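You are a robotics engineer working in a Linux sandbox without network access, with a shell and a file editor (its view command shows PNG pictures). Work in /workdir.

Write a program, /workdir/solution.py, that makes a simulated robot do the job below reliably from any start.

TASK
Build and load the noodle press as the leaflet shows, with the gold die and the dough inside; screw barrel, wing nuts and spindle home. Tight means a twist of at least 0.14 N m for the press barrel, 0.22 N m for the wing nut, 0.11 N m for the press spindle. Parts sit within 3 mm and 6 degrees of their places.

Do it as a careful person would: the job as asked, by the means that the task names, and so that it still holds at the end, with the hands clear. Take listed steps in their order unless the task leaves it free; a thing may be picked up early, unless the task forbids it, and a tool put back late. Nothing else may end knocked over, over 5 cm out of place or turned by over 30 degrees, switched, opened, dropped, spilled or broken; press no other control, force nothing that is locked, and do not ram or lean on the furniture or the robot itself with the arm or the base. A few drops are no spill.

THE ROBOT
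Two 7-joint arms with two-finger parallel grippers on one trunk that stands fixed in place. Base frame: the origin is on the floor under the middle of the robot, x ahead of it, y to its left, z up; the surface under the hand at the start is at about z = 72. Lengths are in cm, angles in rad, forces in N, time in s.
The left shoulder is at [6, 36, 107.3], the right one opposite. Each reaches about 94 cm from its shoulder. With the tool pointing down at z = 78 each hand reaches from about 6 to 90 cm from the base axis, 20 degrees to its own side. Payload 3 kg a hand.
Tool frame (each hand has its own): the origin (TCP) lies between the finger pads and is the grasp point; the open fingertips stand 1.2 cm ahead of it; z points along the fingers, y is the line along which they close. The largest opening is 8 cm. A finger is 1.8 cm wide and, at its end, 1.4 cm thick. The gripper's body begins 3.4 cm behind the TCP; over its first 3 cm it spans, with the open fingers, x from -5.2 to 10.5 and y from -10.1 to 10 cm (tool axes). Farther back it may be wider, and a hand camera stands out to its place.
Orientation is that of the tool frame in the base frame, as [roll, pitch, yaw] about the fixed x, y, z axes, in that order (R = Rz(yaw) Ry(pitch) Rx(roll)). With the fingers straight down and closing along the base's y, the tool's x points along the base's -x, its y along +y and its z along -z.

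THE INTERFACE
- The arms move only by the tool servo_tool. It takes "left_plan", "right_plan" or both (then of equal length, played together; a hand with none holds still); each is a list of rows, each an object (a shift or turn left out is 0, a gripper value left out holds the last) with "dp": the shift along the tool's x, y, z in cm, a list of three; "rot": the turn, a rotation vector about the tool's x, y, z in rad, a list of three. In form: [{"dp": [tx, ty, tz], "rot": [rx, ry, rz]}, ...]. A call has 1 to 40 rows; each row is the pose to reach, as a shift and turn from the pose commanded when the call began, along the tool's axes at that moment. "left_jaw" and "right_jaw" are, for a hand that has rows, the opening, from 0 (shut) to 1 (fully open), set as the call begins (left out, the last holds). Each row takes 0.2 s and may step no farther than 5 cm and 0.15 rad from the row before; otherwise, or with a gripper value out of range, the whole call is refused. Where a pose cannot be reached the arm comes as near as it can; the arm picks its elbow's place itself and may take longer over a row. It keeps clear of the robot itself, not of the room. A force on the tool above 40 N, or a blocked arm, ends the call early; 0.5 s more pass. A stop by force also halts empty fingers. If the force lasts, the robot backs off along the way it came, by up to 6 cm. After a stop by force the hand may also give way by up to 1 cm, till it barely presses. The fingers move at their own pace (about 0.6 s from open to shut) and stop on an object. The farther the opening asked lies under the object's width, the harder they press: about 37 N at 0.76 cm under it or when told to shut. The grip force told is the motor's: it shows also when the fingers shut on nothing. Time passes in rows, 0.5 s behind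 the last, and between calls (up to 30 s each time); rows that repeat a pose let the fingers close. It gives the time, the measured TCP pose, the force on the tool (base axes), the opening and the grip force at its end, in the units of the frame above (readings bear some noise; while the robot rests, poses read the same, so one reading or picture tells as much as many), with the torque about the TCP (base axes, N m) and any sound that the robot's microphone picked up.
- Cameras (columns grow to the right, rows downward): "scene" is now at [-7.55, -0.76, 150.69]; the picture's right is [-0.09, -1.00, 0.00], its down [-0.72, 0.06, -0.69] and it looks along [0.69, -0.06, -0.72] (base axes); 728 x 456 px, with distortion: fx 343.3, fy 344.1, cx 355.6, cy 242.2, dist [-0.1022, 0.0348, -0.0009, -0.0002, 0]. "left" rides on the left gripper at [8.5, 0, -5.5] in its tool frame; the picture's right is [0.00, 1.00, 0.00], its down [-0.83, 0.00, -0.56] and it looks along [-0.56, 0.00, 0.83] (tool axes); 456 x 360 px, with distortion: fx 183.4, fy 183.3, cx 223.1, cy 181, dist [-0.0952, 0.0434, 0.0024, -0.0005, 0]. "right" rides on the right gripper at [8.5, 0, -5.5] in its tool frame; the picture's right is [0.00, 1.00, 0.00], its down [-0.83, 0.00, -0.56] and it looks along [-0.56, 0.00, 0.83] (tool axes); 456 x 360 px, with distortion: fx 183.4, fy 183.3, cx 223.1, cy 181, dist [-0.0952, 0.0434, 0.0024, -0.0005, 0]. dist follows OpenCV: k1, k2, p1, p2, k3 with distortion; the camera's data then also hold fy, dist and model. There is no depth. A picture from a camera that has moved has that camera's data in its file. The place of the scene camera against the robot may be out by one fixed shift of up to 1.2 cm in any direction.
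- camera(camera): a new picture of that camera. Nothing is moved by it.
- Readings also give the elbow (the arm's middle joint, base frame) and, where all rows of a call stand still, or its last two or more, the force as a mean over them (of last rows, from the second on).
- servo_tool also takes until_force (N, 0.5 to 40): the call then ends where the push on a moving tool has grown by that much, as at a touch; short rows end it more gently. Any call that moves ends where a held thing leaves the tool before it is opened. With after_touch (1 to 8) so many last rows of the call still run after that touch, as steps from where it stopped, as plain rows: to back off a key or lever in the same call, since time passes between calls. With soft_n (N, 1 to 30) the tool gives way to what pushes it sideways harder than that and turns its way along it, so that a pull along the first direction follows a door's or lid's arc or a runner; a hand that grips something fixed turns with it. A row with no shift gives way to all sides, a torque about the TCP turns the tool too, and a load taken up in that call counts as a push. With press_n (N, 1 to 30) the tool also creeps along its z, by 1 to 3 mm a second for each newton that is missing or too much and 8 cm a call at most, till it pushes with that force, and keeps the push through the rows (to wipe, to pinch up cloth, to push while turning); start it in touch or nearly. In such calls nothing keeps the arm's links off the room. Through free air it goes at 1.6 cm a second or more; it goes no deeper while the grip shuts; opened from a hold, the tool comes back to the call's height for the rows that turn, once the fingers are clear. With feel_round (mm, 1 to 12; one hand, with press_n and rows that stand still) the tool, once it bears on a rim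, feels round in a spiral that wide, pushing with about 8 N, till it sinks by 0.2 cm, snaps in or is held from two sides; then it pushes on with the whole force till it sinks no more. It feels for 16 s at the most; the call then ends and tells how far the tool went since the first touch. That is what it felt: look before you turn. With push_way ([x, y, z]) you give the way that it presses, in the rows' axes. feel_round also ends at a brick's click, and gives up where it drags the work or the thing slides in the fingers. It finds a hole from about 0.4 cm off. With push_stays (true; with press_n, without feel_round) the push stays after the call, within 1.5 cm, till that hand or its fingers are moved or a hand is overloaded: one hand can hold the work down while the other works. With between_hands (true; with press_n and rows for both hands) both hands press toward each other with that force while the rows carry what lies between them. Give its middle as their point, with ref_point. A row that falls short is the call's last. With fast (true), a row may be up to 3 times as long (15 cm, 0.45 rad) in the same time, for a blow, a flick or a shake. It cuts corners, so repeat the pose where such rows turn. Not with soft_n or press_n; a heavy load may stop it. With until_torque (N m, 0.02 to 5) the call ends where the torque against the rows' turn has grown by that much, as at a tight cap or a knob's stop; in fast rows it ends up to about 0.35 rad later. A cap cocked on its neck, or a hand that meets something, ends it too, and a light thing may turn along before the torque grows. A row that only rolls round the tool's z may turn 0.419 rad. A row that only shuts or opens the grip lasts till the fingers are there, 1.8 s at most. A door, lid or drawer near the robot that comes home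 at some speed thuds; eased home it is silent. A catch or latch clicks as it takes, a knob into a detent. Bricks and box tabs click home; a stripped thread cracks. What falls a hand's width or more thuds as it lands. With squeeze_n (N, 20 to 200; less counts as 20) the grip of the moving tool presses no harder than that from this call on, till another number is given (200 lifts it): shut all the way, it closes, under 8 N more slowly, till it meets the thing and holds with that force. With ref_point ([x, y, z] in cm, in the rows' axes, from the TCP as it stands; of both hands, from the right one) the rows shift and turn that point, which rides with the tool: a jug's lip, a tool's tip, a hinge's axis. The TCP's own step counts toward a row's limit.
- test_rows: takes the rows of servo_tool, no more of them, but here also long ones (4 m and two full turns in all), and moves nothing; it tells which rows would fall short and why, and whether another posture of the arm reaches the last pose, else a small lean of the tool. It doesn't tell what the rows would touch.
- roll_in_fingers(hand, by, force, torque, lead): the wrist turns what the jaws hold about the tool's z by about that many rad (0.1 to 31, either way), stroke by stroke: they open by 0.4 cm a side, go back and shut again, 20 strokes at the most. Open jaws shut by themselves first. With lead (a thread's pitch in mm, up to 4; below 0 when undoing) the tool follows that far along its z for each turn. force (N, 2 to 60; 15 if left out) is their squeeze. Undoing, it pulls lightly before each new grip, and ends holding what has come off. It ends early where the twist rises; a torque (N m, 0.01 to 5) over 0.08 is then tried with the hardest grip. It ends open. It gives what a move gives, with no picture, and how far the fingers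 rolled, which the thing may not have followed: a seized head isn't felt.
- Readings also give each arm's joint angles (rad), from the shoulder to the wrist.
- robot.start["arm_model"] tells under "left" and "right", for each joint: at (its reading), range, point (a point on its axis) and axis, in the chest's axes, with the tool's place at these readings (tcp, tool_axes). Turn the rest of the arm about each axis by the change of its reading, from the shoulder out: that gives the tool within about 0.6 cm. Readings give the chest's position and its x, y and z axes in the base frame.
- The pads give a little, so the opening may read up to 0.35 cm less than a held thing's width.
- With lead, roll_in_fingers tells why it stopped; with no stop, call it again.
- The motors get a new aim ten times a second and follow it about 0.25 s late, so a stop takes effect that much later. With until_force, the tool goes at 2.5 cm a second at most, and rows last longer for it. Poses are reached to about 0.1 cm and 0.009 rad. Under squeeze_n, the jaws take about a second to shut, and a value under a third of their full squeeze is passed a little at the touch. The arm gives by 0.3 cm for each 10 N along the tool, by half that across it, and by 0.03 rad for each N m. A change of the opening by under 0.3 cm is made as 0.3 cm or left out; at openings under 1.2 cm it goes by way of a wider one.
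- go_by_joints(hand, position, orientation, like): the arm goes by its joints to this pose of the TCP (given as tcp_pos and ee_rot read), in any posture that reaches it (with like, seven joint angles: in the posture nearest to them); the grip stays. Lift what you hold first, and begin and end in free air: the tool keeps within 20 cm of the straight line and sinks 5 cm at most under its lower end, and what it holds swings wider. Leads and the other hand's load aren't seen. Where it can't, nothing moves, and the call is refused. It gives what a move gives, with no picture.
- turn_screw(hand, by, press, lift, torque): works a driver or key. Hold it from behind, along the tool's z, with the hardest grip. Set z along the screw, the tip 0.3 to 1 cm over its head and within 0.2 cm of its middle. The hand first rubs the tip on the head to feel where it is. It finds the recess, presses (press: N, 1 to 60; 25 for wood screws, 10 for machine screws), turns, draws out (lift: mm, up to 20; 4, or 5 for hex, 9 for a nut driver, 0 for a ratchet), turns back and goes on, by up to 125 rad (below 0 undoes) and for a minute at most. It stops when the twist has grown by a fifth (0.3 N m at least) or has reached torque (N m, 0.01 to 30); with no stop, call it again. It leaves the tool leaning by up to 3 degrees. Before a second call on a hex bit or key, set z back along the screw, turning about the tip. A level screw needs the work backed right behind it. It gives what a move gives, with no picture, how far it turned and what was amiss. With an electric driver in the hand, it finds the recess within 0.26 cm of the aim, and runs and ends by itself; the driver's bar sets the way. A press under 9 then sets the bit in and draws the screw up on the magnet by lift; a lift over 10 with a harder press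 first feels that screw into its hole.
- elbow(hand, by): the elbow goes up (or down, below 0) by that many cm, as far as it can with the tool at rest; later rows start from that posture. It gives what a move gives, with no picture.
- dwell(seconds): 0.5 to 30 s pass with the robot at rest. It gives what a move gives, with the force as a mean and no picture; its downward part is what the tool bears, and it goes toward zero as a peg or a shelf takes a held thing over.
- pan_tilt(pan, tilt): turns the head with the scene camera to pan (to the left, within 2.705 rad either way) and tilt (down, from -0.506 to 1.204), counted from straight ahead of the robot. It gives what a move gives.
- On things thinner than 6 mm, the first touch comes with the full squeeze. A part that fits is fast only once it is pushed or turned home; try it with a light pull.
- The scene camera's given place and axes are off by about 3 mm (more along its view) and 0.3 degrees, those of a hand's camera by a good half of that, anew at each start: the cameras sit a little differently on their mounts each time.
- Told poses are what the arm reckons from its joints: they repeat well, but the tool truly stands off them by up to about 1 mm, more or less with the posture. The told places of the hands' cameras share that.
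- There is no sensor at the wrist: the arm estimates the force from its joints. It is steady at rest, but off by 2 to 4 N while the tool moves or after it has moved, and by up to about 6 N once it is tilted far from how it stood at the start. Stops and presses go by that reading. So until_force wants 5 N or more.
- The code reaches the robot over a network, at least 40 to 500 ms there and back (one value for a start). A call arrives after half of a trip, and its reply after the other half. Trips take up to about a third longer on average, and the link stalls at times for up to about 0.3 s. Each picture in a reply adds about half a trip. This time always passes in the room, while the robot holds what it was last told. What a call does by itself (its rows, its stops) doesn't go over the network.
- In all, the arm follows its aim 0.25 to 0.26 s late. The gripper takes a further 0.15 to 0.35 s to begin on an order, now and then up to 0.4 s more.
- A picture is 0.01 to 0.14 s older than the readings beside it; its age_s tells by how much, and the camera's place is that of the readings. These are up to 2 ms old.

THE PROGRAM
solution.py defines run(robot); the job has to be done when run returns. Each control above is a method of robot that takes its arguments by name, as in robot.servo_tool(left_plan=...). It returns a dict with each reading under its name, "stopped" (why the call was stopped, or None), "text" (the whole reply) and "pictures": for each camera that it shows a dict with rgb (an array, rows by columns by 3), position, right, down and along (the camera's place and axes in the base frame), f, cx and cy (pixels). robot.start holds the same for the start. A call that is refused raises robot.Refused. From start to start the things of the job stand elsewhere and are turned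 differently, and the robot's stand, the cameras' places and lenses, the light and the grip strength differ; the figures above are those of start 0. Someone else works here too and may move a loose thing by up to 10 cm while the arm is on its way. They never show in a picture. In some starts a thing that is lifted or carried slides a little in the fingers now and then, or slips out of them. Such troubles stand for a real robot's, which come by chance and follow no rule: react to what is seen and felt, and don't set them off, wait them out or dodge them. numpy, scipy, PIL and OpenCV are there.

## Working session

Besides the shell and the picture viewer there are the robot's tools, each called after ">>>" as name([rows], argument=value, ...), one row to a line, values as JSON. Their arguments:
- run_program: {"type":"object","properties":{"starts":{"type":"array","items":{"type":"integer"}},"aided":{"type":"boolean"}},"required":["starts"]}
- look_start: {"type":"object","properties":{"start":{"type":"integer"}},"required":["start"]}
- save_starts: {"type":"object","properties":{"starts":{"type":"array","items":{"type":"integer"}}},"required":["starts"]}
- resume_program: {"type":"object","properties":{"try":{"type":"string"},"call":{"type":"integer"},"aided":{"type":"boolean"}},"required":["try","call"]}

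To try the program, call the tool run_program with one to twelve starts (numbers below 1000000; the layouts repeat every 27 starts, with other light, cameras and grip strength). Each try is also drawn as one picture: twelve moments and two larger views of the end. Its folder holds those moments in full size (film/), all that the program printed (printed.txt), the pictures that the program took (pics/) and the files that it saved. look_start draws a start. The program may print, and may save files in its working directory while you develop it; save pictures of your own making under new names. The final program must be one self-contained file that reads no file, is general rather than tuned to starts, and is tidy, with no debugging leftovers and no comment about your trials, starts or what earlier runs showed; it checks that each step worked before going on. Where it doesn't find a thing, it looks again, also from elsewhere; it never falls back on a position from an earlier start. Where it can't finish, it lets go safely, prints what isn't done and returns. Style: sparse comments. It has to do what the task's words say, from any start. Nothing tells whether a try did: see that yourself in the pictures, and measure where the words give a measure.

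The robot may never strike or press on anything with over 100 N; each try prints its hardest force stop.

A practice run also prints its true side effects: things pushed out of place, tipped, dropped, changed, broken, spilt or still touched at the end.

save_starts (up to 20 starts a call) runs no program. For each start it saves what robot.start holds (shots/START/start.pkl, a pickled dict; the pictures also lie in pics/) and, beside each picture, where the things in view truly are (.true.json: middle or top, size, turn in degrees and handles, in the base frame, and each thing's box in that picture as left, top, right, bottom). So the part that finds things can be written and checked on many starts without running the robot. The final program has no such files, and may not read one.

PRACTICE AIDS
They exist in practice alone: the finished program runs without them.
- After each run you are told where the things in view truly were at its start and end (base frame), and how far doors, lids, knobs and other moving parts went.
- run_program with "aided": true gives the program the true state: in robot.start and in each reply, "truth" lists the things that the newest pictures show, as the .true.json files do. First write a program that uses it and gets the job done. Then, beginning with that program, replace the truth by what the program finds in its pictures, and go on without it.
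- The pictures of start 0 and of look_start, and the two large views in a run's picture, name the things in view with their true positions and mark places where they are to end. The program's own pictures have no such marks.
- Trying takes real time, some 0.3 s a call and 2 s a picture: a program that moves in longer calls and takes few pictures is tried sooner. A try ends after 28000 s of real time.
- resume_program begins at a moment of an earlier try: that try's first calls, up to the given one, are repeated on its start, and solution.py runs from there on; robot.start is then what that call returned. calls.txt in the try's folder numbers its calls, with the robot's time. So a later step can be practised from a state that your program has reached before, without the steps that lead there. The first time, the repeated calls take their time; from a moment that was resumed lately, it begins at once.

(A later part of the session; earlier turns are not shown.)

>>> run_program(starts=[54,63,61,58,78,64,72,65,59,56,75,66], aided=true)

```text
start 54: the program ran to its end; ended at 1320 s after 539 calls; force stops 0; side effects: none; picture: runs/051_start54/film.png
truly, at the start (base frame, cm): press bridge middle [82.0, 23.5, 74.6], turned -90.0 degrees; round-hole die middle [87.2, 12.5, 73.1], turned -177.0 degrees; noodle cup middle [61.1, 2.1, 74.4], turned -32.0 degrees; noodle dough roll middle [86.0, -14.4, 74.2], turned -19.0 degrees; piston middle [75.1, -12.4, 74.1], turned 2.0 degrees; press yoke middle [73.0, 23.5, 74.4], turned -90.0 degrees; press barrel middle [66.0, -30.7, 75.4], turned 126.0 degrees; wing nut middle [64.9, 14.4, 73.4], turned -23.0 degrees; wing nut middle [56.5, 16.1, 72.8], turned 147.0 degrees; press spindle middle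 [88.5, -29.5, 73.9], turned 52.0 degrees; ribbon die middle [64.0, 27.0, 73.1], turned -90.0 degrees; noodle press kit board middle [73.0, 2.0, 73.7], turned -90.0 degrees; press stand middle [77.5, 2.0, 81.7], turned -90.0 degrees
truly, at the end (base frame, cm): press bridge middle [82.0, 23.5, 74.6], turned -90.0 degrees; round-hole die middle [64.3, -8.1, 73.1], turned 163.0 degrees; noodle cup middle [76.3, -1.5, 76.0], turned -38.0 degrees; noodle dough roll middle [86.0, -14.4, 74.2], turned -19.0 degrees; piston middle [75.3, -12.5, 74.1], turned 2.0 degrees; press yoke middle [73.0, 23.5, 74.4], turned -90.0 degrees; press barrel middle [66.0, -30.8, 75.4], turned 126.0 degrees; wing nut middle [65.2, 14.3, 73.4], turned -23.0 degrees; wing nut middle [56.5, 16.1, 72.8], turned 147.0 degrees; press spindle middle [88.5, -29.5, 73.9], turned 52.0 degrees; pasta roller crank middle [26.9, -74.9, 88.2], turned to -0.0 degrees (shut 0.0, open 360.0); ribbon die middle [64.0, 27.0, 73.1], turned -90.0 degrees; table drawer twelve middle [21.7, -70.3, 67.1], slid to 0.0 (shut 0.0, open 27.0)
truly, parts that move: pasta roller crank turns from 0 (shut) to 360 (open) degrees: -0 at the start, -0 to -0 on the way, -0 at the end; table drawer twelve slides from 0 (shut) to 270 (open) mm: 0 at the start, 0 to 0 on the way, 0 at the end
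preparation: the stand is not where it was slid
cup: the cup is not in its place
cup: the stand is not where it was
cup: the stand is not where it was
cup: the stand is not where it was
cup: the stand is not where it was
cup: the stand is not where it was
cup: the stand is not where it was
cup: the cup is not in its place
cup: the stand is not where it was
cup: the stand is not where it was
cup: the stand is not where it was
cup: the stand is not where it was
cup: the stand is not where it was
Not done: cup, bridge, die, barrel, dough, piston, yoke, nut, nut, spindle
end at 1319 s

start 63: the program ran to its end; ended at 983 s after 476 calls; force stops 0; side effects: none; picture: runs/051_start63/film.png
truly, at the start (base frame, cm): press bridge middle [83.0, 17.1, 74.6], turned 148.0 degrees; round-hole die middle [68.7, 12.0, 73.1], turned -113.0 degrees; noodle cup middle [60.3, -9.6, 74.4], turned -107.0 degrees; noodle dough roll middle [58.4, -31.0, 74.2], turned 105.0 degrees; piston middle [67.7, -13.9, 74.1], turned 123.0 degrees; press yoke middle [65.4, 16.1, 73.9], turned 89.0 degrees; press barrel middle [89.4, -34.1, 75.2], turned -178.0 degrees; wing nut middle [71.4, 18.5, 73.4], turned 82.0 degrees; wing nut middle [72.3, -31.1, 73.4], turned 49.0 degrees; press spindle middle [79.9, -38.2, 73.9], turned 16.0 degrees; ribbon die middle [64.0, 22.0, 73.1], turned -90.0 degrees; noodle press kit board middle [73.0, -3.0, 73.7], turned -90.0 degrees; press stand middle [77.5, -3.0, 81.7], turned -90.0 degrees
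truly, at the end (base frame, cm): press bridge middle [77.3, -3.1, 80.0], turned -97.0 degrees; noodle cup middle [77.4, -3.0, 75.4], turned 59.0 degrees; piston middle [77.3, -3.1, 85.9], turned 144.0 degrees; press yoke middle [77.4, -3.1, 88.8], turned 84.0 degrees; press barrel middle [77.3, -3.1, 83.1], turned 47.0 degrees; wing nut middle [78.2, 3.9, 90.4], turned -140.0 degrees; wing nut middle [76.6, -10.0, 90.4], turned 172.0 degrees; press spindle middle [77.4, -3.1, 90.6], turned 18.0 degrees; pasta roller crank middle [26.9, -79.9, 88.2], turned to -0.0 degrees (shut 0.0, open 360.0)
truly, parts that move: pasta roller crank turns from 0 (shut) to 360 (open) degrees: -0 at the start, -0 to -0 on the way, -0 at the end
nut: the nut slipped in the fingers
The press is built and loaded.
end at 982 s

start 61: the program ran to its end; ended at 927 s after 476 calls; force stops 0; side effects: none; picture: runs/051_start61/film.png
truly, at the start (base frame, cm): press bridge middle [82.0, 13.5, 74.6], turned -90.0 degrees; round-hole die middle [62.7, -3.7, 73.1], turned 148.0 degrees; noodle cup middle [63.5, -40.7, 74.3], turned 12.0 degrees; noodle dough roll middle [58.5, -31.3, 74.2], turned -34.0 degrees; piston middle [56.6, -19.7, 73.8], turned -100.0 degrees; press yoke middle [65.3, 4.1, 73.2], turned 101.0 degrees; press barrel middle [84.8, -24.1, 75.5], turned 6.0 degrees; wing nut middle [89.7, -9.3, 72.8], turned -167.0 degrees; wing nut middle [56.5, 8.1, 72.8], turned 170.0 degrees; press spindle middle [75.6, -37.4, 74.5], turned 77.0 degrees; ribbon die middle [64.0, 17.0, 73.1], turned -90.0 degrees; noodle press kit board middle [73.0, -8.0, 73.7], turned -90.0 degrees; press stand middle [77.5, -8.0, 81.7], turned -90.0 degrees
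truly, at the end (base frame, cm): press bridge middle [74.2, -8.5, 80.0], turned 73.0 degrees; round-hole die middle [74.2, -8.5, 80.7], turned -72.0 degrees; noodle cup middle [74.2, -8.5, 75.4], turned -149.0 degrees; noodle dough roll middle [74.2, -8.4, 82.8], turned -5.0 degrees; piston middle [74.2, -8.5, 85.9], turned -112.0 degrees; press yoke middle [74.2, -8.6, 88.8], turned 74.0 degrees; press barrel middle [74.2, -8.5, 83.1], turned 179.0 degrees; wing nut middle [76.1, -1.8, 90.4], turned -176.0 degrees; wing nut middle [72.2, -15.2, 90.4], turned 178.0 degrees; press spindle middle [74.2, -8.6, 90.6], turned 101.0 degrees; pasta roller crank middle [26.9, -84.9, 88.2], turned to -0.0 degrees (shut 0.0, open 360.0)
truly, parts that move: pasta roller crank turns from 0 (shut) to 360 (open) degrees: -0 at the start, -0 to -0 on the way, -0 at the end
The press is built and loaded.
end at 927 s

start 58: the program ran to its end; ended at 1076 s after 483 calls; force stops 0; side effects: none; picture: runs/051_start58/film.png
truly, at the start (base frame, cm): press bridge middle [82.0, 13.5, 74.6], turned -90.0 degrees; round-hole die middle [62.4, 0.1, 73.1], turned 101.0 degrees; noodle cup middle [70.8, -41.3, 74.2], turned -74.0 degrees; noodle dough roll middle [73.1, -31.5, 74.2], turned 106.0 degrees; piston middle [56.9, -26.1, 73.8], turned 178.0 degrees; press yoke middle [65.8, 5.4, 73.2], turned -87.0 degrees; press barrel middle [89.0, -11.6, 75.4], turned 101.0 degrees; wing nut middle [87.3, -4.2, 73.4], turned 174.0 degrees; wing nut middle [59.9, -16.1, 73.4], turned -155.0 degrees; press spindle middle [61.8, -8.7, 74.5], turned -58.0 degrees; ribbon die middle [64.0, 17.0, 73.1], turned -90.0 degrees
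truly, at the end (base frame, cm): press bridge middle [77.2, -7.8, 80.0], turned 106.0 degrees; noodle cup middle [77.3, -7.8, 75.4], turned -17.0 degrees; piston middle [77.2, -7.8, 85.9], turned -179.0 degrees; press yoke middle [77.3, -7.7, 88.8], turned -74.0 degrees; press barrel middle [77.2, -7.8, 83.1], turned 61.0 degrees; wing nut middle [75.2, -1.0, 90.4], turned -167.0 degrees; wing nut middle [79.1, -14.5, 90.4], turned 166.0 degrees; press spindle middle [77.3, -7.7, 90.6], turned 25.0 degrees; pasta roller crank middle [26.9, -84.9, 88.2], turned to -0.0 degrees (shut 0.0, open 360.0)
truly, parts that move: pasta roller crank turns from 0 (shut) to 360 (open) degrees: -0 at the start, -0 to -0 on the way, -0 at the end
die: the fingers did not get down beside the die
The press is built and loaded.
end at 1075 s

start 78: the program ran to its end; ended at 1052 s after 516 calls; force stops 0; side effects: none; picture: runs/051_start78/film.png
truly, at the start (base frame, cm): press bridge middle [82.0, 13.5, 74.6], turned -90.0 degrees; round-hole die middle [70.4, 11.4, 73.1], turned 1.0 degrees; noodle cup middle [64.6, -39.4, 74.4], turned 80.0 degrees; noodle dough roll middle [60.7, -8.4, 74.2], turned -20.0 degrees; piston middle [71.2, -39.7, 74.1], turned 101.0 degrees; press yoke middle [63.0, 11.1, 73.2], turned 46.0 degrees; press barrel middle [72.8, -26.1, 75.5], turned -76.0 degrees; wing nut middle [86.1, -7.9, 73.4], turned 78.0 degrees; wing nut middle [62.5, -16.3, 73.4], turned -152.0 degrees; press spindle middle [82.1, -43.0, 73.5], turned 126.0 degrees; ribbon die middle [63.9, 17.1, 73.1], turned -90.0 degrees; press stand middle [77.5, -8.0, 81.7], turned -90.0 degrees; noodle press kit board middle [73.0, -8.0, 73.7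], turned -90.0 degrees
truly, at the end (base frame, cm): press bridge middle [76.8, -10.1, 80.0], turned -101.0 degrees; noodle cup middle [76.9, -10.1, 75.4], turned -94.0 degrees; piston middle [76.9, -10.1, 85.9], turned 123.0 degrees; press yoke middle [76.8, -10.1, 88.8], turned 79.0 degrees; press barrel middle [76.8, -10.1, 83.1], turned 114.0 degrees; wing nut middle [75.5, -16.9, 90.4], turned -8.0 degrees; wing nut middle [78.2, -3.2, 90.4], turned -179.0 degrees; press spindle middle [76.8, -10.1, 90.6], turned 57.0 degrees; pasta roller crank middle [26.9, -84.9, 88.2], turned to -0.0 degrees (shut 0.0, open 360.0)
truly, parts that move: pasta roller crank turns from 0 (shut) to 360 (open) degrees: -0 at the start, -0 to -0 on the way, -0 at the end
The press is built and loaded.
end at 1051 s

start 64: the program ran to its end; ended at 993 s after 416 calls; force stops 0; side effects: none; picture: runs/051_start64/film.png
truly, at the start (base frame, cm): press bridge middle [82.0, 18.5, 74.6], turned -90.0 degrees; round-hole die middle [67.9, -0.1, 73.1], turned -175.0 degrees; noodle cup middle [60.8, -28.8, 74.4], turned -52.0 degrees; noodle dough roll middle [60.6, -10.0, 74.2], turned 176.0 degrees; piston middle [68.8, -34.5, 74.1], turned 101.0 degrees; press yoke middle [69.1, 16.6, 74.3], turned -35.0 degrees; press barrel middle [89.9, -32.8, 75.2], turned 19.0 degrees; wing nut middle [64.4, 5.7, 73.4], turned 82.0 degrees; wing nut middle [59.1, -36.3, 72.7], turned -34.0 degrees; press spindle middle [76.5, -30.0, 74.5], turned 163.0 degrees; ribbon die middle [64.0, 22.0, 73.1], turned -90.0 degrees
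truly, at the end (base frame, cm): press bridge middle [77.6, -2.9, 80.0], turned -91.0 degrees; noodle cup middle [77.7, -2.9, 75.4], turned -29.0 degrees; piston middle [77.6, -2.9, 85.9], turned 126.0 degrees; press yoke middle [77.5, -2.9, 88.8], turned -90.0 degrees; press barrel middle [77.6, -2.9, 83.1], turned 46.0 degrees; wing nut middle [77.7, 4.1, 90.4], turned 52.0 degrees; wing nut middle [77.6, -9.9, 90.4], turned 172.0 degrees; press spindle middle [77.5, -2.9, 90.6], turned 60.0 degrees; pasta roller crank middle [26.9, -79.9, 88.2], turned to -0.0 degrees (shut 0.0, open 360.0)
truly, parts that move: pasta roller crank turns from 0 (shut) to 360 (open) degrees: -0 at the start, -0 to -0 on the way, -0 at the end
The press is built and loaded.
end at 992 s

start 72: the program ran to its end; ended at 998 s after 484 calls; force stops 0; side effects: none; picture: runs/051_start72/film.png
truly, at the start (base frame, cm): press bridge middle [82.0, 18.5, 74.6], turned -90.0 degrees; round-hole die middle [64.0, 0.6, 73.1], turned -58.0 degrees; noodle cup middle [68.2, -30.2, 74.4], turned -10.0 degrees; noodle dough roll middle [65.5, -22.6, 74.2], turned -33.0 degrees; piston middle [86.7, -36.1, 73.8], turned -15.0 degrees; press yoke middle [73.0, 18.5, 74.4], turned -90.0 degrees; press barrel middle [86.1, -20.7, 75.5], turned -18.0 degrees; wing nut middle [68.1, 9.2, 73.4], turned -91.0 degrees; wing nut middle [56.1, -22.4, 72.7], turned -132.0 degrees; press spindle middle [76.5, -34.3, 74.5], turned -138.0 degrees; ribbon die middle [64.0, 22.0, 73.1], turned -90.0 degrees; press stand middle [77.5, -3.0, 81.7], turned -90.0 degrees; noodle press kit board middle [73.0, -3.0, 73.7], turned -90.0 degrees; noodle press leaflet middle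 [103.4, -3.9, 85.3], turned -83.0 degrees
truly, at the end (base frame, cm): press bridge middle [77.5, -3.0, 80.0], turned -91.0 degrees; noodle cup middle [77.5, -3.1, 75.4], turned -20.0 degrees; piston middle [77.4, -3.1, 85.9], turned 24.0 degrees; press yoke middle [77.5, -3.1, 88.8], turned -90.0 degrees; press barrel middle [77.5, -3.0, 83.1], turned 4.0 degrees; wing nut middle [77.5, 4.0, 90.4], turned 57.0 degrees; wing nut middle [77.4, -10.0, 90.4], turned 175.0 degrees; press spindle middle [77.5, -3.1, 90.6], turned 93.0 degrees; pasta roller crank middle [26.9, -79.9, 88.2], turned to -0.0 degrees (shut 0.0, open 360.0)
truly, parts that move: pasta roller crank turns from 0 (shut) to 360 (open) degrees: -0 at the start, -0 to -0 on the way, -0 at the end
bridge: the bridge slipped in the fingers
spindle: the spindle slipped in the fingers
The press is built and loaded.
end at 998 s

start 65: the program ran to its end; ended at 1127 s after 525 calls; force stops 0; side effects: none; picture: runs/051_start65/film.png
truly, at the start (base frame, cm): press bridge middle [82.0, 18.5, 74.6], turned -90.0 degrees; round-hole die middle [86.9, 3.6, 73.1], turned 170.0 degrees; noodle cup middle [70.6, -30.3, 74.4], turned 71.0 degrees; noodle dough roll middle [58.3, -23.2, 74.2], turned -2.0 degrees; piston middle [75.5, -20.8, 74.1], turned 13.0 degrees; press yoke middle [73.0, 18.5, 74.4], turned -90.0 degrees; press barrel middle [89.1, -14.6, 75.3], turned -90.0 degrees; wing nut middle [69.3, 11.4, 73.4], turned -89.0 degrees; wing nut middle [81.9, -19.7, 73.4], turned -173.0 degrees; press spindle middle [69.3, -22.7, 74.5], turned 87.0 degrees; ribbon die middle [64.0, 22.0, 73.1], turned -90.0 degrees; noodle press kit board middle [73.0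, -3.0, 73.7], turned -90.0 degrees; press stand middle [77.5, -3.0, 81.7], turned -90.0 degrees
truly, at the end (base frame, cm): press bridge middle [75.3, -6.4, 80.0], turned -89.0 degrees; noodle cup middle [75.3, -6.3, 75.4], turned 84.0 degrees; piston middle [75.3, -6.4, 85.9], turned 22.0 degrees; press yoke middle [75.3, -6.3, 88.8], turned -88.0 degrees; press barrel middle [75.3, -6.4, 83.1], turned -74.0 degrees; wing nut middle [75.1, 0.6, 90.4], turned -178.0 degrees; wing nut middle [75.5, -13.4, 90.4], turned 156.0 degrees; press spindle middle [75.3, -6.3, 90.6], turned 11.0 degrees; pasta roller crank middle [26.9, -79.9, 88.2], turned to -0.0 degrees (shut 0.0, open 360.0)
truly, parts that move: pasta roller crank turns from 0 (shut) to 360 (open) degrees: -0 at the start, -0 to -0 on the way, -0 at the end
preparation: the stand is not where it was slid
The press is built and loaded.
end at 1127 s

start 59: the program ran to its end; ended at 1501 s after 724 calls; force stops 3, the hardest at 53 N; side effects: none; picture: runs/051_start59/film.png
truly, at the start (base frame, cm): press bridge middle [82.0, 13.5, 74.6], turned -90.0 degrees; round-hole die middle [87.3, 13.6, 73.1], turned 145.0 degrees; noodle cup middle [88.7, -12.7, 74.3], turned 14.0 degrees; noodle dough roll middle [60.7, -10.9, 74.2], turned 42.0 degrees; piston middle [69.0, -23.5, 74.1], turned 93.0 degrees; press yoke middle [63.2, 10.2, 73.7], turned -19.0 degrees; press barrel middle [59.7, -1.4, 75.5], turned -128.0 degrees; wing nut middle [66.6, -0.2, 73.4], turned 65.0 degrees; wing nut middle [76.1, 14.7, 73.4], turned 86.0 degrees; press spindle middle [84.8, -45.1, 73.9], turned -65.0 degrees; ribbon die middle [64.0, 17.0, 73.1], turned -90.0 degrees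; noodle press kit board middle [73.0, -8.0, 73.7], turned -90.0 degrees; press stand middle [77.5, -8.0, 81.7], turned -90.0 degrees
truly, at the end (base frame, cm): press bridge middle [74.1, -10.0, 80.0], turned 87.0 degrees; noodle cup middle [74.0, -10.1, 75.4], turned -111.0 degrees; piston middle [74.1, -10.0, 85.9], turned 105.0 degrees; press yoke middle [74.0, -9.9, 88.8], turned 87.0 degrees; press barrel middle [74.1, -10.0, 83.1], turned -6.0 degrees; wing nut middle [73.7, -17.0, 90.4], turned -9.0 degrees; wing nut middle [74.4, -3.0, 90.4], turned -10.0 degrees; press spindle middle [74.0, -9.9, 90.6], turned -34.0 degrees; pasta roller crank middle [26.9, -84.9, 88.2], turned to -0.0 degrees (shut 0.0, open 360.0)
truly, parts that move: pasta roller crank turns from 0 (shut) to 360 (open) degrees: -0 at the start, -0 to -0 on the way, -0 at the end
preparation: the stand is not where it was slid
preparation: the arm was stopped: stopped in row 12 (right hand): the force on the tool passed its limit at 53 N (the readings are from after the stop); the commanded pose is now the measured one
preparation: the fingers did not get down beside the post
preparation: the arm was stopped: stopped in row 12 (right hand): the force on the tool passed its limit at 40 N (the readings are from after the stop); the commanded pose is now the measured one
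preparation: the fingers did not close on the nut as planned
die: the die slipped in the fingers
nut: the nut slipped in the fingers
nut: the nut slipped in the fingers
The press is built and loaded.
end at 1501 s

start 56: the program ran to its end; ended at 1093 s after 556 calls; force stops 0; side effects: none; picture: runs/051_start56/film.png
truly, at the start (base frame, cm): press bridge middle [64.5, 14.8, 74.4], turned -97.0 degrees; round-hole die middle [64.0, 14.0, 73.1], turned -90.0 degrees; noodle cup middle [85.4, -34.6, 74.4], turned 100.0 degrees; noodle dough roll middle [56.6, -29.9, 73.9], turned -96.0 degrees; piston middle [57.1, -16.5, 73.9], turned 149.0 degrees; press yoke middle [80.0, 17.7, 74.4], turned -92.0 degrees; press barrel middle [74.5, -31.8, 75.5], turned -108.0 degrees; wing nut middle [63.3, -1.1, 73.4], turned -176.0 degrees; wing nut middle [86.9, -9.3, 73.4], turned -165.0 degrees; press spindle middle [91.2, -16.2, 73.4], turned -34.0 degrees; ribbon die middle [64.0, 22.0, 73.1], turned -90.0 degrees; press stand middle [77.5, -3.0, 81.7], turned -90.0 degrees; noodle press kit board middle [73.0, -3.0, 73.7], turned -90.0 degrees
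truly, at the end (base frame, cm): press bridge middle [76.9, -3.8, 80.0], turned 90.0 degrees; noodle cup middle [76.9, -3.8, 75.4], turned -93.0 degrees; piston middle [76.9, -3.8, 85.9], turned 133.0 degrees; press yoke middle [76.9, -3.8, 88.8], turned -90.0 degrees; press barrel middle [76.9, -3.8, 83.1], turned 69.0 degrees; wing nut middle [76.8, 3.2, 90.4], turned 38.0 degrees; wing nut middle [76.9, -10.8, 90.4], turned 171.0 degrees; press spindle middle [76.9, -3.8, 90.6], turned -60.0 degrees; pasta roller crank middle [26.9, -79.9, 88.2], turned to -0.0 degrees (shut 0.0, open 360.0)
truly, parts that move: pasta roller crank turns from 0 (shut) to 360 (open) degrees: -0 at the start, -0 to -0 on the way, -0 at the end; table drawer twelve slides from 0 (shut) to 270 (open) mm: 0 at the start, 0 to 0 on the way, 0 at the end
dough: the fingers did not feel the dough
dough: the dough slipped out of the fingers
The press is built and loaded.
end at 1093 s

start 75: the program ran to its end; ended at 1413 s after 708 calls; force stops 0; side effects: none; picture: runs/051_start75/film.png
truly, at the start (base frame, cm): press bridge middle [82.0, 18.5, 74.6], turned -90.0 degrees; round-hole die middle [66.5, 13.2, 73.1], turned 6.0 degrees; noodle cup middle [79.3, -18.4, 74.4], turned -55.0 degrees; noodle dough roll middle [67.2, -14.3, 74.2], turned 110.0 degrees; piston middle [89.3, -32.8, 73.8], turned -178.0 degrees; press yoke middle [73.0, 18.5, 74.4], turned -90.0 degrees; press barrel middle [65.5, -7.2, 75.5], turned -137.0 degrees; wing nut middle [64.3, 7.8, 73.4], turned -1.0 degrees; wing nut middle [62.6, -15.1, 73.4], turned 97.0 degrees; press spindle middle [87.2, -7.1, 74.5], turned -88.0 degrees; ribbon die middle [64.0, 22.0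, 73.1], turned -90.0 degrees; press stand middle [77.5, -3.0, 81.7], turned -90.0 degrees; noodle press kit board middle [73.0, -3.0, 73.7], turned -90.0 degrees
truly, at the end (base frame, cm): press bridge middle [75.3, -3.6, 80.0], turned 80.0 degrees; noodle cup middle [75.3, -3.5, 75.4], turned 128.0 degrees; piston middle [75.3, -3.6, 85.9], turned -155.0 degrees; press yoke middle [75.3, -3.5, 88.8], turned -99.0 degrees; press barrel middle [75.3, -3.6, 83.1], turned 32.0 degrees; wing nut middle [76.4, 3.3, 90.4], turned 44.0 degrees; wing nut middle [74.2, -10.5, 90.4], turned -168.0 degrees; press spindle middle [75.3, -3.5, 90.6], turned 11.0 degrees; pasta roller crank middle [26.9, -79.9, 88.2], turned to -0.0 degrees (shut 0.0, open 360.0)
truly, parts that move: pasta roller crank turns from 0 (shut) to 360 (open) degrees: -0 at the start, -0 to -0 on the way, -0 at the end
cup: the cup slipped in the fingers
die: the fingers did not get down beside the die
barrel: the barrel slipped in the fingers
barrel: the barrel slipped in the fingers
dough: the fingers did not feel the dough
nut: the fingers did not get down beside the nut
nut: the fingers did not get down beside the nut
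nut: the fingers did not get down beside the nut
nut: the nut slipped in the fingers
The press is built and loaded.
end at 1413 s

start 66: the program ran to its end; ended at 924 s after 451 calls; force stops 0; side effects: none; picture: runs/051_start66/film.png
truly, at the start (base frame, cm): press bridge middle [82.0, 8.5, 74.6], turned -90.0 degrees; round-hole die middle [62.7, -1.2, 73.1], turned 38.0 degrees; noodle cup middle [56.9, -13.8, 74.2], turned -114.0 degrees; noodle dough roll middle [60.2, -28.5, 74.2], turned -160.0 degrees; piston middle [79.4, -29.4, 74.1], turned -173.0 degrees; press yoke middle [68.9, 7.5, 73.2], turned 12.0 degrees; press barrel middle [74.9, -53.3, 74.9], turned 133.0 degrees; wing nut middle [68.4, -14.7, 73.4], turned 103.0 degrees; wing nut middle [58.8, -6.1, 73.4], turned 174.0 degrees; press spindle middle [84.9, -49.6, 73.9], turned -167.0 degrees; ribbon die middle [64.0, 12.0, 73.1], turned -90.0 degrees; noodle press kit board middle [73.0, -13.0, 73.7], turned -90.0 degrees; press stand middle [77.5, -13.0, 81.7], turned -90.0 degrees
truly, at the end (base frame, cm): press bridge middle [77.7, -12.9, 80.0], turned 84.0 degrees; noodle cup middle [77.7, -13.0, 75.4], turned 73.0 degrees; piston middle [77.7, -12.9, 85.9], turned 179.0 degrees; press yoke middle [77.8, -12.8, 88.8], turned -96.0 degrees; press barrel middle [77.7, -12.9, 83.1], turned -132.0 degrees; wing nut middle [78.4, -5.9, 90.4], turned 176.0 degrees; wing nut middle [77.0, -19.8, 90.4], turned 172.0 degrees; press spindle middle [77.8, -12.8, 90.6], turned 98.0 degrees
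die: the die slipped in the fingers
die: the die slipped in the fingers
spindle: the fingers did not close on the spindle as planned
The press is built and loaded.
end at 923 s
```

```bash
cd /workdir; F='stroke\|more screw\|survey\|again\|out of reach\|elbow'; grep -v "$F" runs/051_start54/log.txt | head -60; echo; grep -v "$F" runs/051_start65/log.txt | head -40; echo; grep -v "$F" runs/051_start59/log.txt | head -70
```

```text
  21 #18 v7 board board 0.87 [72.86  2.   72.6 ] t0 ERR [-0.14 -0.   -1.1 ] t0
  59 #23 v8 look die 0.95 [87.2  12.51 73.14] t18 ERR [-0.    0.01  0.04] t0
  61 #25 v9 both die 0.93 [87.22 12.5  73.1 ] t0 ERR [0.02 0.   0.  ] t0 0.94 0.92
  61 #25 v9 move die 16.58 [87.22 12.5  73.1 ] t0 left hold((0, 0, 0), 3.6, 'seat') [64.24 -8.14 74.16]
  71 #30 v9 grip die 3.46 24.70 [0.01 0.06 0.45]
  94 #39 v10 stand stand 0.66 [77.42  2.12 72.58] t0 y-89.2 ERR [0.02 0.02] t0 y-89 251.50
 110 #44 v10 shift stand 1.29 [-7.0, -9.9, 8.8] [ 0.3  -0.45  1.17] [-1.97 -2.03 -0.  ]
 119 #51 v12 stand stand 0.29 [76.48 -0.82 72.68] t0 y-92.5 ERR [ 0.08 -0.02] t3 y-93 684.40
!! preparation: the stand is not where it was slid
 149 #71 v20 board board 0.89 [72.87  1.98 72.6 ] t0 ERR [-0.13 -0.02 -1.1 ] t0
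 149 #71 v20 stand stand 0.44 [76.1  -1.17 73.63] t0 y-92.6 ERR [-0.3  -0.37] t3 y-93 1736.38
 187 #76 v22 closely piston 0.61 [ 75.22 -12.35  74.1 ] t0 ERR [0.02 0.05 0.  ] t1
== cup at call 76
 197 #79 v23 look cup 1.00 [60.9  2.2 74.4] t0 ERR [-0.2  0.1  0. ] t0
 201 #81 v24 both cup 0.97 [60.93  2.19 74.4 ] t0 ERR [-0.17  0.09  0.  ] t0 1.01 0.93
 201 #81 v24 move cup 0.75 [60.93  2.19 74.4 ] t0 right hold((0, 0, 0), 5.5, 'seat') False
 209 #84 v24 grip cup 5.71 19.50 [ 0.05 -0.03  0.05]
 214 #87 v25 held cup 0.55 [76.08 -1.11 77.91] t0 ERR [-0.12  0.19  0.11] t0 166.61 [ 0.03 -0.01 -0.07] 0.97
 214 #87 v25 stand stand 0.48 [76.22 -1.13 72.59] t0 y-93.1 ERR [-0.18 -0.33] t3 y-93 264.62
 219 #89 v25 lower cup 0.78 [76.26 -1.12 76.18] t0 [-1.6, -0.1, 1.1]
 221 #90 v25 lower cup 0.70 [76.26 -1.11 76.1 ] t0 [-1.1, -0.1, 0.8]
 223 #91 v25 lower cup 0.57 [76.21 -1.08 75.97] t0 [-0.2, 2.3, 0.3]
 226 #94 v26 stand stand 0.45 [76.24 -1.09 72.41] t0 y-93.0 ERR [-0.16 -0.29] t3 y-93 313.58
 226 #94 v26 seated cup 0.96 [76.2  -1.19 76.  ] t3 ERR [-0.1   0.11 -0.  ] t3 [-0.04 -0.09  0.6 ]
 234 #98 v28 stand stand 0.36 [76.27 -1.18 72.68] t0 y-92.9 ERR [-0.13 -0.38] t3 y-93 636.64
 234 #98 v28 seated cup 0.91 [76.28 -1.28 75.85] t4 ERR [-0.02  0.02 -0.15] t3 [ 0.04 -0.18  0.45]
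 234 #99 v29 lost cup 0.80 [76.24 -1.35 76.03] t3 ERR [-0.06 -0.05  0.03] t3 [np.float64(0.5241469668044019), np.float64(0.7983432313655993), np.float64(0.800330281949785)]
!! cup: the cup is not in its place
== cup at call 100
 242 #102 v30 look cup 0.59 [76.4  -1.08 75.6 ] t0 ERR [ 0.1   0.22 -0.4 ] t3
 244 #104 v31 both cup 0.67 [76.41 -1.04 75.6 ] t0 ERR [ 0.11  0.26 -0.4 ] t3 0.60 0.50
 244 #104 v31 move cup 2.22 [76.41 -1.04 75.6 ] t0 right hold((0, 0, 0), 5.5, 'seat') False
 254 #107 v31 grip cup 5.42 20.10 [ 0.02 -0.02 -0.02]
 257 #110 v32 held cup 0.48 [76.26 -1.05 78.37] t4 ERR [-0.14  0.15 -0.03] t4 138.43 [ 0.   -0.02 -0.44] 0.93
 257 #110 v32 stand stand 0.43 [76.26 -1.1  72.46] t0 y-93.0 ERR [-0.14 -0.3 ] t3 y-93 269.91
 260 #112 v33 held cup 0.57 [76.14 -0.99 77.99] t2 ERR [-0.16  0.11 -0.01] t2 135.16 [ 0.02 -0.01 -0.07] 0.94
 260 #112 v33 stand stand 0.40 [76.35 -1.17 72.64] t0 y-93.0 ERR [-0.25 -0.27] t3 y-93 254.32
!! cup: the stand is not where it was
 298 #135 v41 board board 0.90 [72.86  1.98 72.6 ] t0 ERR [-0.14 -0.02 -1.1 ] t0
 298 #135 v41 stand stand 0.44 [76.17 -1.39 73.59] t0 y-91.8 ERR [-0.23 -0.39] t3 y-92 1744.12
 337 #141 v43 closely piston 0.60 [ 75.37 -12.52  74.1 ] t0 ERR [ 0.07 -0.02  0.  ] t2
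== cup at call 141
 347 #144 v44 look cup 1.00 [64.18  1.86 74.4 ] t0 ERR [-0.22  0.06  0.  ] t0
 350 #146 v45 both cup 0.98 [64.19  1.89 74.4 ] t0 ERR [-0.21  0.09  0.  ] t0 1.00 0.95
 350 #146 v45 move cup 0.75 [64.19  1.89 74.4 ] t0 right hold((0, 0, 0), 5.5, 'seat') False
 357 #149 v45 grip cup 5.67 19.70 [ 0.02 -0.05 -0.  ]
 363 #152 v46 held cup 0.56 [76.21 -1.42 77.87] t0 ERR [-0.09  0.18  0.07] t0 166.85 [-0.03  0.01 -0.06] 0.97
 363 #152 v46 stand stand 0.41 [76.28 -1.35 72.48] t0 y-92.3 ERR [-0.12 -0.35] t3 y-92 210.00
!! cup: the stand is not where it was
 402 #178 v54 board board 0.90 [72.86  1.98 72.6 ] t0 ERR [-0.14 -0.02 -1.1 ] t0
 402 #178 v54 stand stand 0.44 [76.17 -1.39 73.56] t0 y-91.8 ERR [-0.23 -0.39] t3 y-92 1747.21
 442 #183 v56 closely piston 0.61 [ 75.38 -12.5   74.1 ] t0 ERR [ 0.08 -0.    0.  ] t3
== cup at call 183
 452 #187 v57 look cup 1.00 [64.22  1.92 74.4 ] t0 ERR [-0.18  0.02  0.  ] t0
 455 #189 v58 both cup 0.97 [64.24  1.94 74.4 ] t0 ERR [-0.16  0.04  0.  ] t0 1.00 0.94
 455 #189 v58 move cup 0.75 [64.24  1.94 74.4 ] t0 right hold((0, 0, 0), 5.5, 'seat') False
 462 #192 v58 grip cup 5.42 19.30 [ 0.02  0.02 -0.01]
 468 #195 v59 held cup 0.56 [76.14 -1.4  77.83] t0 ERR [-0.16  0.2   0.03] t0 160.78 [ 0.03 -0.01 -0.07] 0.96
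 468 #195 v59 stand stand 0.38 [76.31 -1.35 72.51] t0 y-92.1 ERR [-0.09 -0.35] t3 y-92 267.66
!! cup: the stand is not where it was

  22 #18 v7 board board 0.89 [73.04 -3.04 72.6 ] t0 ERR [ 0.04 -0.04 -1.1 ] t0
  55 #20 v8 stand stand 0.66 [77.61 -2.91 72.62] t0 y-90.1 ERR [0.11 0.09] t0 y-90 231.26
  69 #24 v8 shift stand 1.27 [-4.8, -4.8, -4.2] [ 0.06 -0.16  0.45] [-12.  -4.   0.]
  78 #31 v10 stand stand 0.66 [68.82 -8.37 72.63] t0 y-118.4 ERR [0.02 0.03] t0 y-118 698.65
  89 #36 v11 look die 0.96 [87.    3.67 73.1 ] t0 ERR [0.1  0.07 0.  ] t0
  92 #39 v12 both die 0.96 [86.97  3.65 73.1 ] t0 ERR [0.07 0.05 0.  ] t0 0.96 0.96
  92 #39 v12 move die 12.59 [86.97  3.65 73.1 ] t0 left hold((0, 0, 0), 3.6, 'seat') [63.16  5.68 74.22]
 100 #43 v12 grip die 3.48 34.90 [-0.03 -0.01  0.01]
 119 #51 v13 stand stand 0.77 [68.81 -8.39 72.62] t0 y-118.7 ERR [0.01 0.01] t0 y-118 300.31
 133 #55 v13 shift stand 1.27 [-0.6, 8.0, 2.5] [0.37 0.43 0.89] [2.03 5.99 0.  ]
 140 #61 v15 stand stand 0.36 [71.04 -1.08 72.91] t0 y-121.6 ERR [0.24 0.52] t3 y-121 615.32
!! preparation: the stand is not where it was slid
 167 #79 v23 board board 0.96 [73.05 -3.03 72.6 ] t0 ERR [ 0.05 -0.03 -1.1 ] t0
 167 #79 v23 stand stand 0.42 [70.98 -1.3  72.81] t0 y-121.4 ERR [0.18 0.3 ] t3 y-121 1880.38
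 202 #82 v24 stand stand 0.42 [70.99 -1.13 72.82] t0 y-121.1 ERR [0.19 0.47] t3 y-121 254.06
 218 #86 v24 shift stand 1.27 [4.8, -11.6, 1.7] [ 0.34 -0.69  0.86] [ 8. -4.  0.]
 227 #93 v26 stand stand 0.68 [75.53 -6.38 72.72] t0 y-87.4 ERR [0.03 0.12] t0 y-87 616.99
 236 #96 v27 look nut 0.87 [ 82.14 -19.54  73.42] t90 ERR [0.04 0.06 0.02] t90 y-173
 238 #98 v28 both nut 0.85 [ 82.1  -19.57  73.42] t90 ERR [0.   0.03 0.02] t90 y-173 0.87 0.83
 238 #98 v28 move nut 12.78 [ 82.1  -19.57  73.42] t90 right hold((0, 0, -0.25), 1.56, '') [ 63.2  -16.3   74.05]
 248 #101 v28 grip nut 1.42 35.30 [-0.03 -0.05 -0.1 ]
== cup at call 106
 263 #108 v29 look cup 0.96 [ 70.58 -30.26  74.4 ] t0 ERR [-0.02  0.04  0.  ] t0
 265 #110 v30 both cup 0.93 [ 70.59 -30.26  74.4 ] t0 ERR [-0.01  0.04  0.  ] t0 0.97 0.90
 265 #110 v30 move cup 0.75 [ 70.59 -30.26  74.4 ] t0 right hold((0, 0, 0), 5.5, 'seat') False
 273 #113 v30 grip cup 5.62 17.60 [ 0.   -0.01 -0.  ]
 280 #116 v31 held cup 0.53 [75.45 -6.38 78.03] t1 ERR [-0.05 -0.08  0.13] t1 167.82 [ 0.1   0.07 -0.09] 0.87
 280 #116 v31 stand stand 0.62 [75.48 -6.44 72.68] t0 y-87.4 ERR [-0.02  0.06] t0 y-87 218.21
 285 #119 v31 lower cup 0.10 [75.47 -6.38 75.5 ] t0 [-0.7, -0.7, 1.0]
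 287 #122 v32 stand stand 0.72 [75.54 -6.42 72.72] t0 y-87.4 ERR [0.04 0.08] t0 y-87 278.62
 287 #122 v32 seated cup 0.89 [75.56 -6.37 75.48] t1 ERR [-0.04  0.03  0.08] t0 [0.03 0.05 0.08]
== bridge at call 122
 296 #125 v33 look bridge 0.99 [81.98 18.48 74.58] t0 y-90.3 ERR [-0.02 -0.02 -0.02] t0 y-90
 298 #127 v34 both bridge 0.98 [82.   18.47 74.59] t0 y-90.3 ERR [-0.   -0.03 -0.01] t0 y-90 0.99 0.97
 298 #127 v34 move bridge 0.00 [82.   18.47 74.59] t0 y-90.3 left hold((0, -2.03, 0), 1.75, 'seat') False
 306 #130 v34 grip bridge 1.78 34.90 [-0.06 -0.03  0.01]
 311 #133 v35 held bridge 0.75 [75.57 -6.47 93.68] t0 y-88.2 ERR [-0.03  0.03 -0.02] t0 y-88 148.86 [-0.06 -0.04  0.01] 1.01
 311 #133 v35 stand stand 0.98 [75.54 -6.5  72.6 ] t0 y-87.6 ERR [ 0.04 -0.  ] t0 y-87 22.97
 321 #136 v35 lower bridge -0.02 [75.52 -6.44 79.97] t0 y-87.5 [-1.0, 2.5, 3.0]
 324 #139 v36 stand stand 0.76 [75.54 -6.48 72.61] t0 y-87.5 ERR [0.04 0.02] t0 y-87 170.86

  20 #18 v7 board board 0.89 [72.95 -8.11 72.6 ] t0 ERR [-0.05 -0.11 -1.1 ] t0
  53 #20 v8 stand stand 0.68 [77.62 -8.07 72.61] t0 y-90.2 ERR [ 0.12 -0.07] t0 y-90 235.28
  67 #24 v8 shift stand 1.28 [-5.8, -8.4, -2.9] [ 0.1  -0.44  0.47] [-10.     0.04  -0.  ]
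  74 #30 v10 stand stand 0.68 [70.96 -9.55 72.66] t0 y-118.7 ERR [-0.04 -0.05] t0 y-118 691.09
  78 #32 v11 look cup 1.00 [ 88.56 -12.85  74.37] t12 ERR [-0.14 -0.15  0.07] t12
  84 #35 v12 both cup 0.94 [ 88.71 -12.74  74.22] t11 ERR [ 0.01 -0.04 -0.08] t12 1.01 0.92
  84 #35 v12 move cup 13.34 [ 88.71 -12.74  74.22] t11 right hold((0, 0, 0), 5.5, 'seat') [ 72.2  -35.66  75.45]
  93 #39 v12 grip cup 5.47 18.60 [ 0.03  0.04 -0.03]
 111 #48 v13 stand stand 0.66 [71.04 -9.53 72.6 ] t0 y-118.6 ERR [ 0.04 -0.03] t0 y-118 267.38
   > stop: stopped in row 34 (right hand): the force on the tool passed its limit at 40 N (the readings are from after the stop); the commanded pose is now the measured one
 125 #52 v13 shift stand 1.25 [0.7, -1.0, -9.1] [ 0.49 -0.31  2.09] [ 6.   -2.99  0.  ]
 134 #59 v15 stand stand 0.19 [ 74.13 -13.81  72.61] t0 y-88.3 ERR [ 0.13 -0.91] t8 y-89 609.83
!! preparation: the stand is not where it was slid
 159 #77 v23 board board 0.97 [72.94 -8.14 72.6 ] t0 ERR [-0.06 -0.14 -1.1 ] t0
 159 #77 v23 stand stand 0.33 [ 74.04 -13.76  73.34] t0 y-88.9 ERR [ 0.04 -0.86] t8 y-89 1776.21
   > stop: stopped in row 12 (right hand): the force on the tool passed its limit at 53 N (the readings are from after the stop); the commanded pose is now the measured one
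!! preparation: the arm was stopped: stopped in row 12 (right hand): the force on the tool passed its limit at 53 N (the readings are from after the stop); the commanded pose is now the measured one
 206 #84 v25 stand stand 0.40 [ 73.75 -14.16  72.63] t0 y-90.4 ERR [-0.25 -1.26] t8 y-89 195.13
!! preparation: the fingers did not get down beside the post
 233 #106 v33 board board 0.97 [72.94 -8.09 72.6 ] t0 ERR [-0.06 -0.09 -1.1 ] t0
 233 #106 v33 stand stand 0.33 [ 74.01 -13.73  73.34] t0 y-89.0 ERR [ 0.01 -0.83] t8 y-89 1826.68
   > stop: stopped in row 12 (right hand): the force on the tool passed its limit at 40 N (the readings are from after the stop); the commanded pose is now the measured one
!! preparation: the arm was stopped: stopped in row 12 (right hand): the force on the tool passed its limit at 40 N (the readings are from after the stop); the commanded pose is now the measured one
 279 #113 v35 stand stand 0.75 [ 73.97 -14.34  72.62] t0 y-89.7 ERR [-0.03 -0.04] t0 y-90 192.29
 294 #117 v35 shift stand 1.28 [0.5, 9.5, -2.7] [-0.05  0.74  0.42] [-0.24  1.99  0.  ]
 300 #123 v37 stand stand 0.65 [ 73.97 -11.32  72.63] t0 y-87.2 ERR [-0.03 -0.12] t0 y-87 684.53
 303 #125 v38 stand stand 0.70 [ 73.96 -11.3   72.65] t0 y-86.9 ERR [-0.04 -0.1 ] t0 y-87 224.99
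 317 #129 v38 shift stand 1.28 [3.8, 7.1, -7.4] [-0.02  0.47  0.13] [-0.  1.  0.]
 325 #136 v40 stand stand 0.66 [74.   -9.71 72.6 ] t0 y-86.5 ERR [-0.1  -0.11] t0 y-86 688.70
 337 #139 v41 look nut 0.83 [66.72  0.12 73.42] t90 ERR [0.02 0.02 0.02] t90 y65
 341 #141 v42 both nut 0.78 [66.74  0.12 73.42] t90 ERR [0.04 0.02 0.02] t90 y65 0.82 0.75
 354 #144 v43 look nut 0.83 [66.74  0.1  73.42] t90 ERR [0.04 0.   0.02] t90 y65
 357 #146 v44 both nut 0.79 [66.75  0.09 73.42] t90 ERR [ 0.05 -0.01  0.02] t90 y65 0.82 0.75
 357 #146 v44 move nut 24.04 [66.75  0.09 73.42] t90 right hold((0, 0, 0.75), 3.7, 'tip') [ 63.5  -23.25  74.05]
   > stop: stopped in row 2 (right hand): the held thing left the tool; the commanded pose is now the measured one
 367 #149 v44 grip nut 1.02 23.50 [-0.01  0.21  0.47]
!! preparation: the fingers did not close on the nut as planned
 374 #153 v45 look nut 0.80 [67.05  1.7  73.42] t90 ERR [0.05 0.   0.02] t90 y91
 380 #156 v46 look nut 0.81 [67.03  1.69 73.42] t90 ERR [ 0.03 -0.01  0.02] t90 y91
 383 #159 v47 both nut 0.83 [67.04  1.66 73.42] t90 ERR [ 0.04 -0.04  0.02] t90 y91 0.81 0.85
 383 #159 v47 move nut 12.44 [67.04  1.66 73.42] t90 right hold((0, 0, -0.25), 1.56, '') [ 61.55 -28.37  74.18]
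 390 #162 v47 grip nut 1.41 23.90 [ 0.01  0.   -0.06]
== cup at call 167
 406 #169 v48 look cup 1.00 [ 72.26 -35.83  74.4 ] t0 ERR [-0.04 -0.13  0.  ] t0
 408 #171 v49 both cup 0.97 [ 72.27 -35.79  74.4 ] t0 ERR [-0.03 -0.09  0.  ] t0 1.00 0.94
 408 #171 v49 move cup 0.75 [ 72.27 -35.79  74.4 ] t0 right hold((0, 0, 0), 5.5, 'seat') False
 415 #174 v49 grip cup 5.57 19.00 [-0.01 -0.01  0.06]
 422 #177 v50 held cup 0.56 [73.86 -9.77 77.96] t0 ERR [-0.04 -0.07  0.06] t0 147.91 [ 0.04  0.01 -0.15] 0.92
 422 #177 v50 stand stand 0.59 [74.16 -9.69 72.7 ] t0 y-86.9 ERR [-0.04  0.01] t0 y-87 258.45
 426 #180 v50 lower cup 0.07 [74.17 -9.7  75.47] t0 [0.9, 0.0, 0.3]
 429 #183 v51 stand stand 0.75 [74.17 -9.7  72.72] t0 y-86.8 ERR [-0.03 -0.  ] t0 y-87 310.68
 429 #183 v51 seated cup 0.88 [74.19 -9.69 75.48] t0 ERR [-0.01 -0.09  0.08] t0 [0.02 0.01 0.08]
== bridge at call 183
 439 #186 v52 look bridge 1.08 [81.97 13.44 74.64] t0 y-89.8 ERR [-0.03 -0.06  0.04] t0 y-90
 441 #188 v53 both bridge 1.01 [81.96 13.46 74.61] t0 y-89.8 ERR [-0.04 -0.04  0.01] t0 y-90 1.08 0.93
 441 #188 v53 move bridge 25.49 [81.96 13.46 74.61] t0 y-89.8 left hold((2.5, 0, 0), 5.8, '') [ 63.08 -26.58  74.17]
 449 #191 v53 grip bridge 5.79 23.90 [ 0.06 -0.08 -0.  ]
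 470 #200 v54 look bridge 1.03 [ 63.06 -24.03  74.38] t6 y-89.6 ERR [-0.04 -0.13 -0.12] t7 y-89
 473 #202 v55 both bridge 0.99 [ 63.07 -24.    74.48] t7 y-89.6 ERR [-0.03 -0.1  -0.02] t7 y-89 1.04 0.97
 473 #202 v55 move bridge 4.03 [ 63.07 -24.    74.48] t7 y-89.6 right hold((0, 0, 0), 5.8, '') [ 74.79 -28.41  74.  ]
 482 #205 v55 grip bridge 5.79 23.60 [-0.02 -0.   -0.01]
 494 #213 v56 look bridge 1.05 [ 74.85 -28.47  75.09] t12 y-150.5 ERR [ 0.05 -0.07 -0.11] t12 y-150
 496 #215 v57 look bridge 1.02 [ 74.84 -28.42  75.11] t12 y-150.5 ERR [ 0.04 -0.02 -0.09] t12 y-150
 499 #217 v58 both bridge 1.02 [ 74.83 -28.44  75.15] t12 y-150.5 ERR [ 0.03 -0.04 -0.05] t12 y-150 1.04 1.04
 499 #217 v58 move bridge 3.18 [ 74.83 -28.44  75.15] t12 y-150.5 right hold((0, 0, 0), 5.8, '') [ 74.79 -28.41  74.04]
 507 #220 v58 grip bridge 5.79 23.80 [0.01 0.02 0.07]
 517 #228 v59 look bridge 1.05 [ 74.9  -28.34  75.13] t12 y-150.2 ERR [ 0.   -0.04  0.03] t11 y-150
 519 #230 v60 look bridge 1.02 [ 74.84 -28.44  75.13] t12 y-150.3 ERR [-0.06 -0.14  0.03] t11 y-150
 522 #232 v61 both bridge 1.02 [ 74.84 -28.41  75.1 ] t12 y-150.3 ERR [-0.06 -0.11  0.  ] t11 y-150 1.03 1.05
 522 #232 v61 move bridge 3.15 [ 74.84 -28.41  75.1 ] t12 y-150.3 right hold((0, 0, 0), 5.8, '') [ 74.79 -28.41  74.03]
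```

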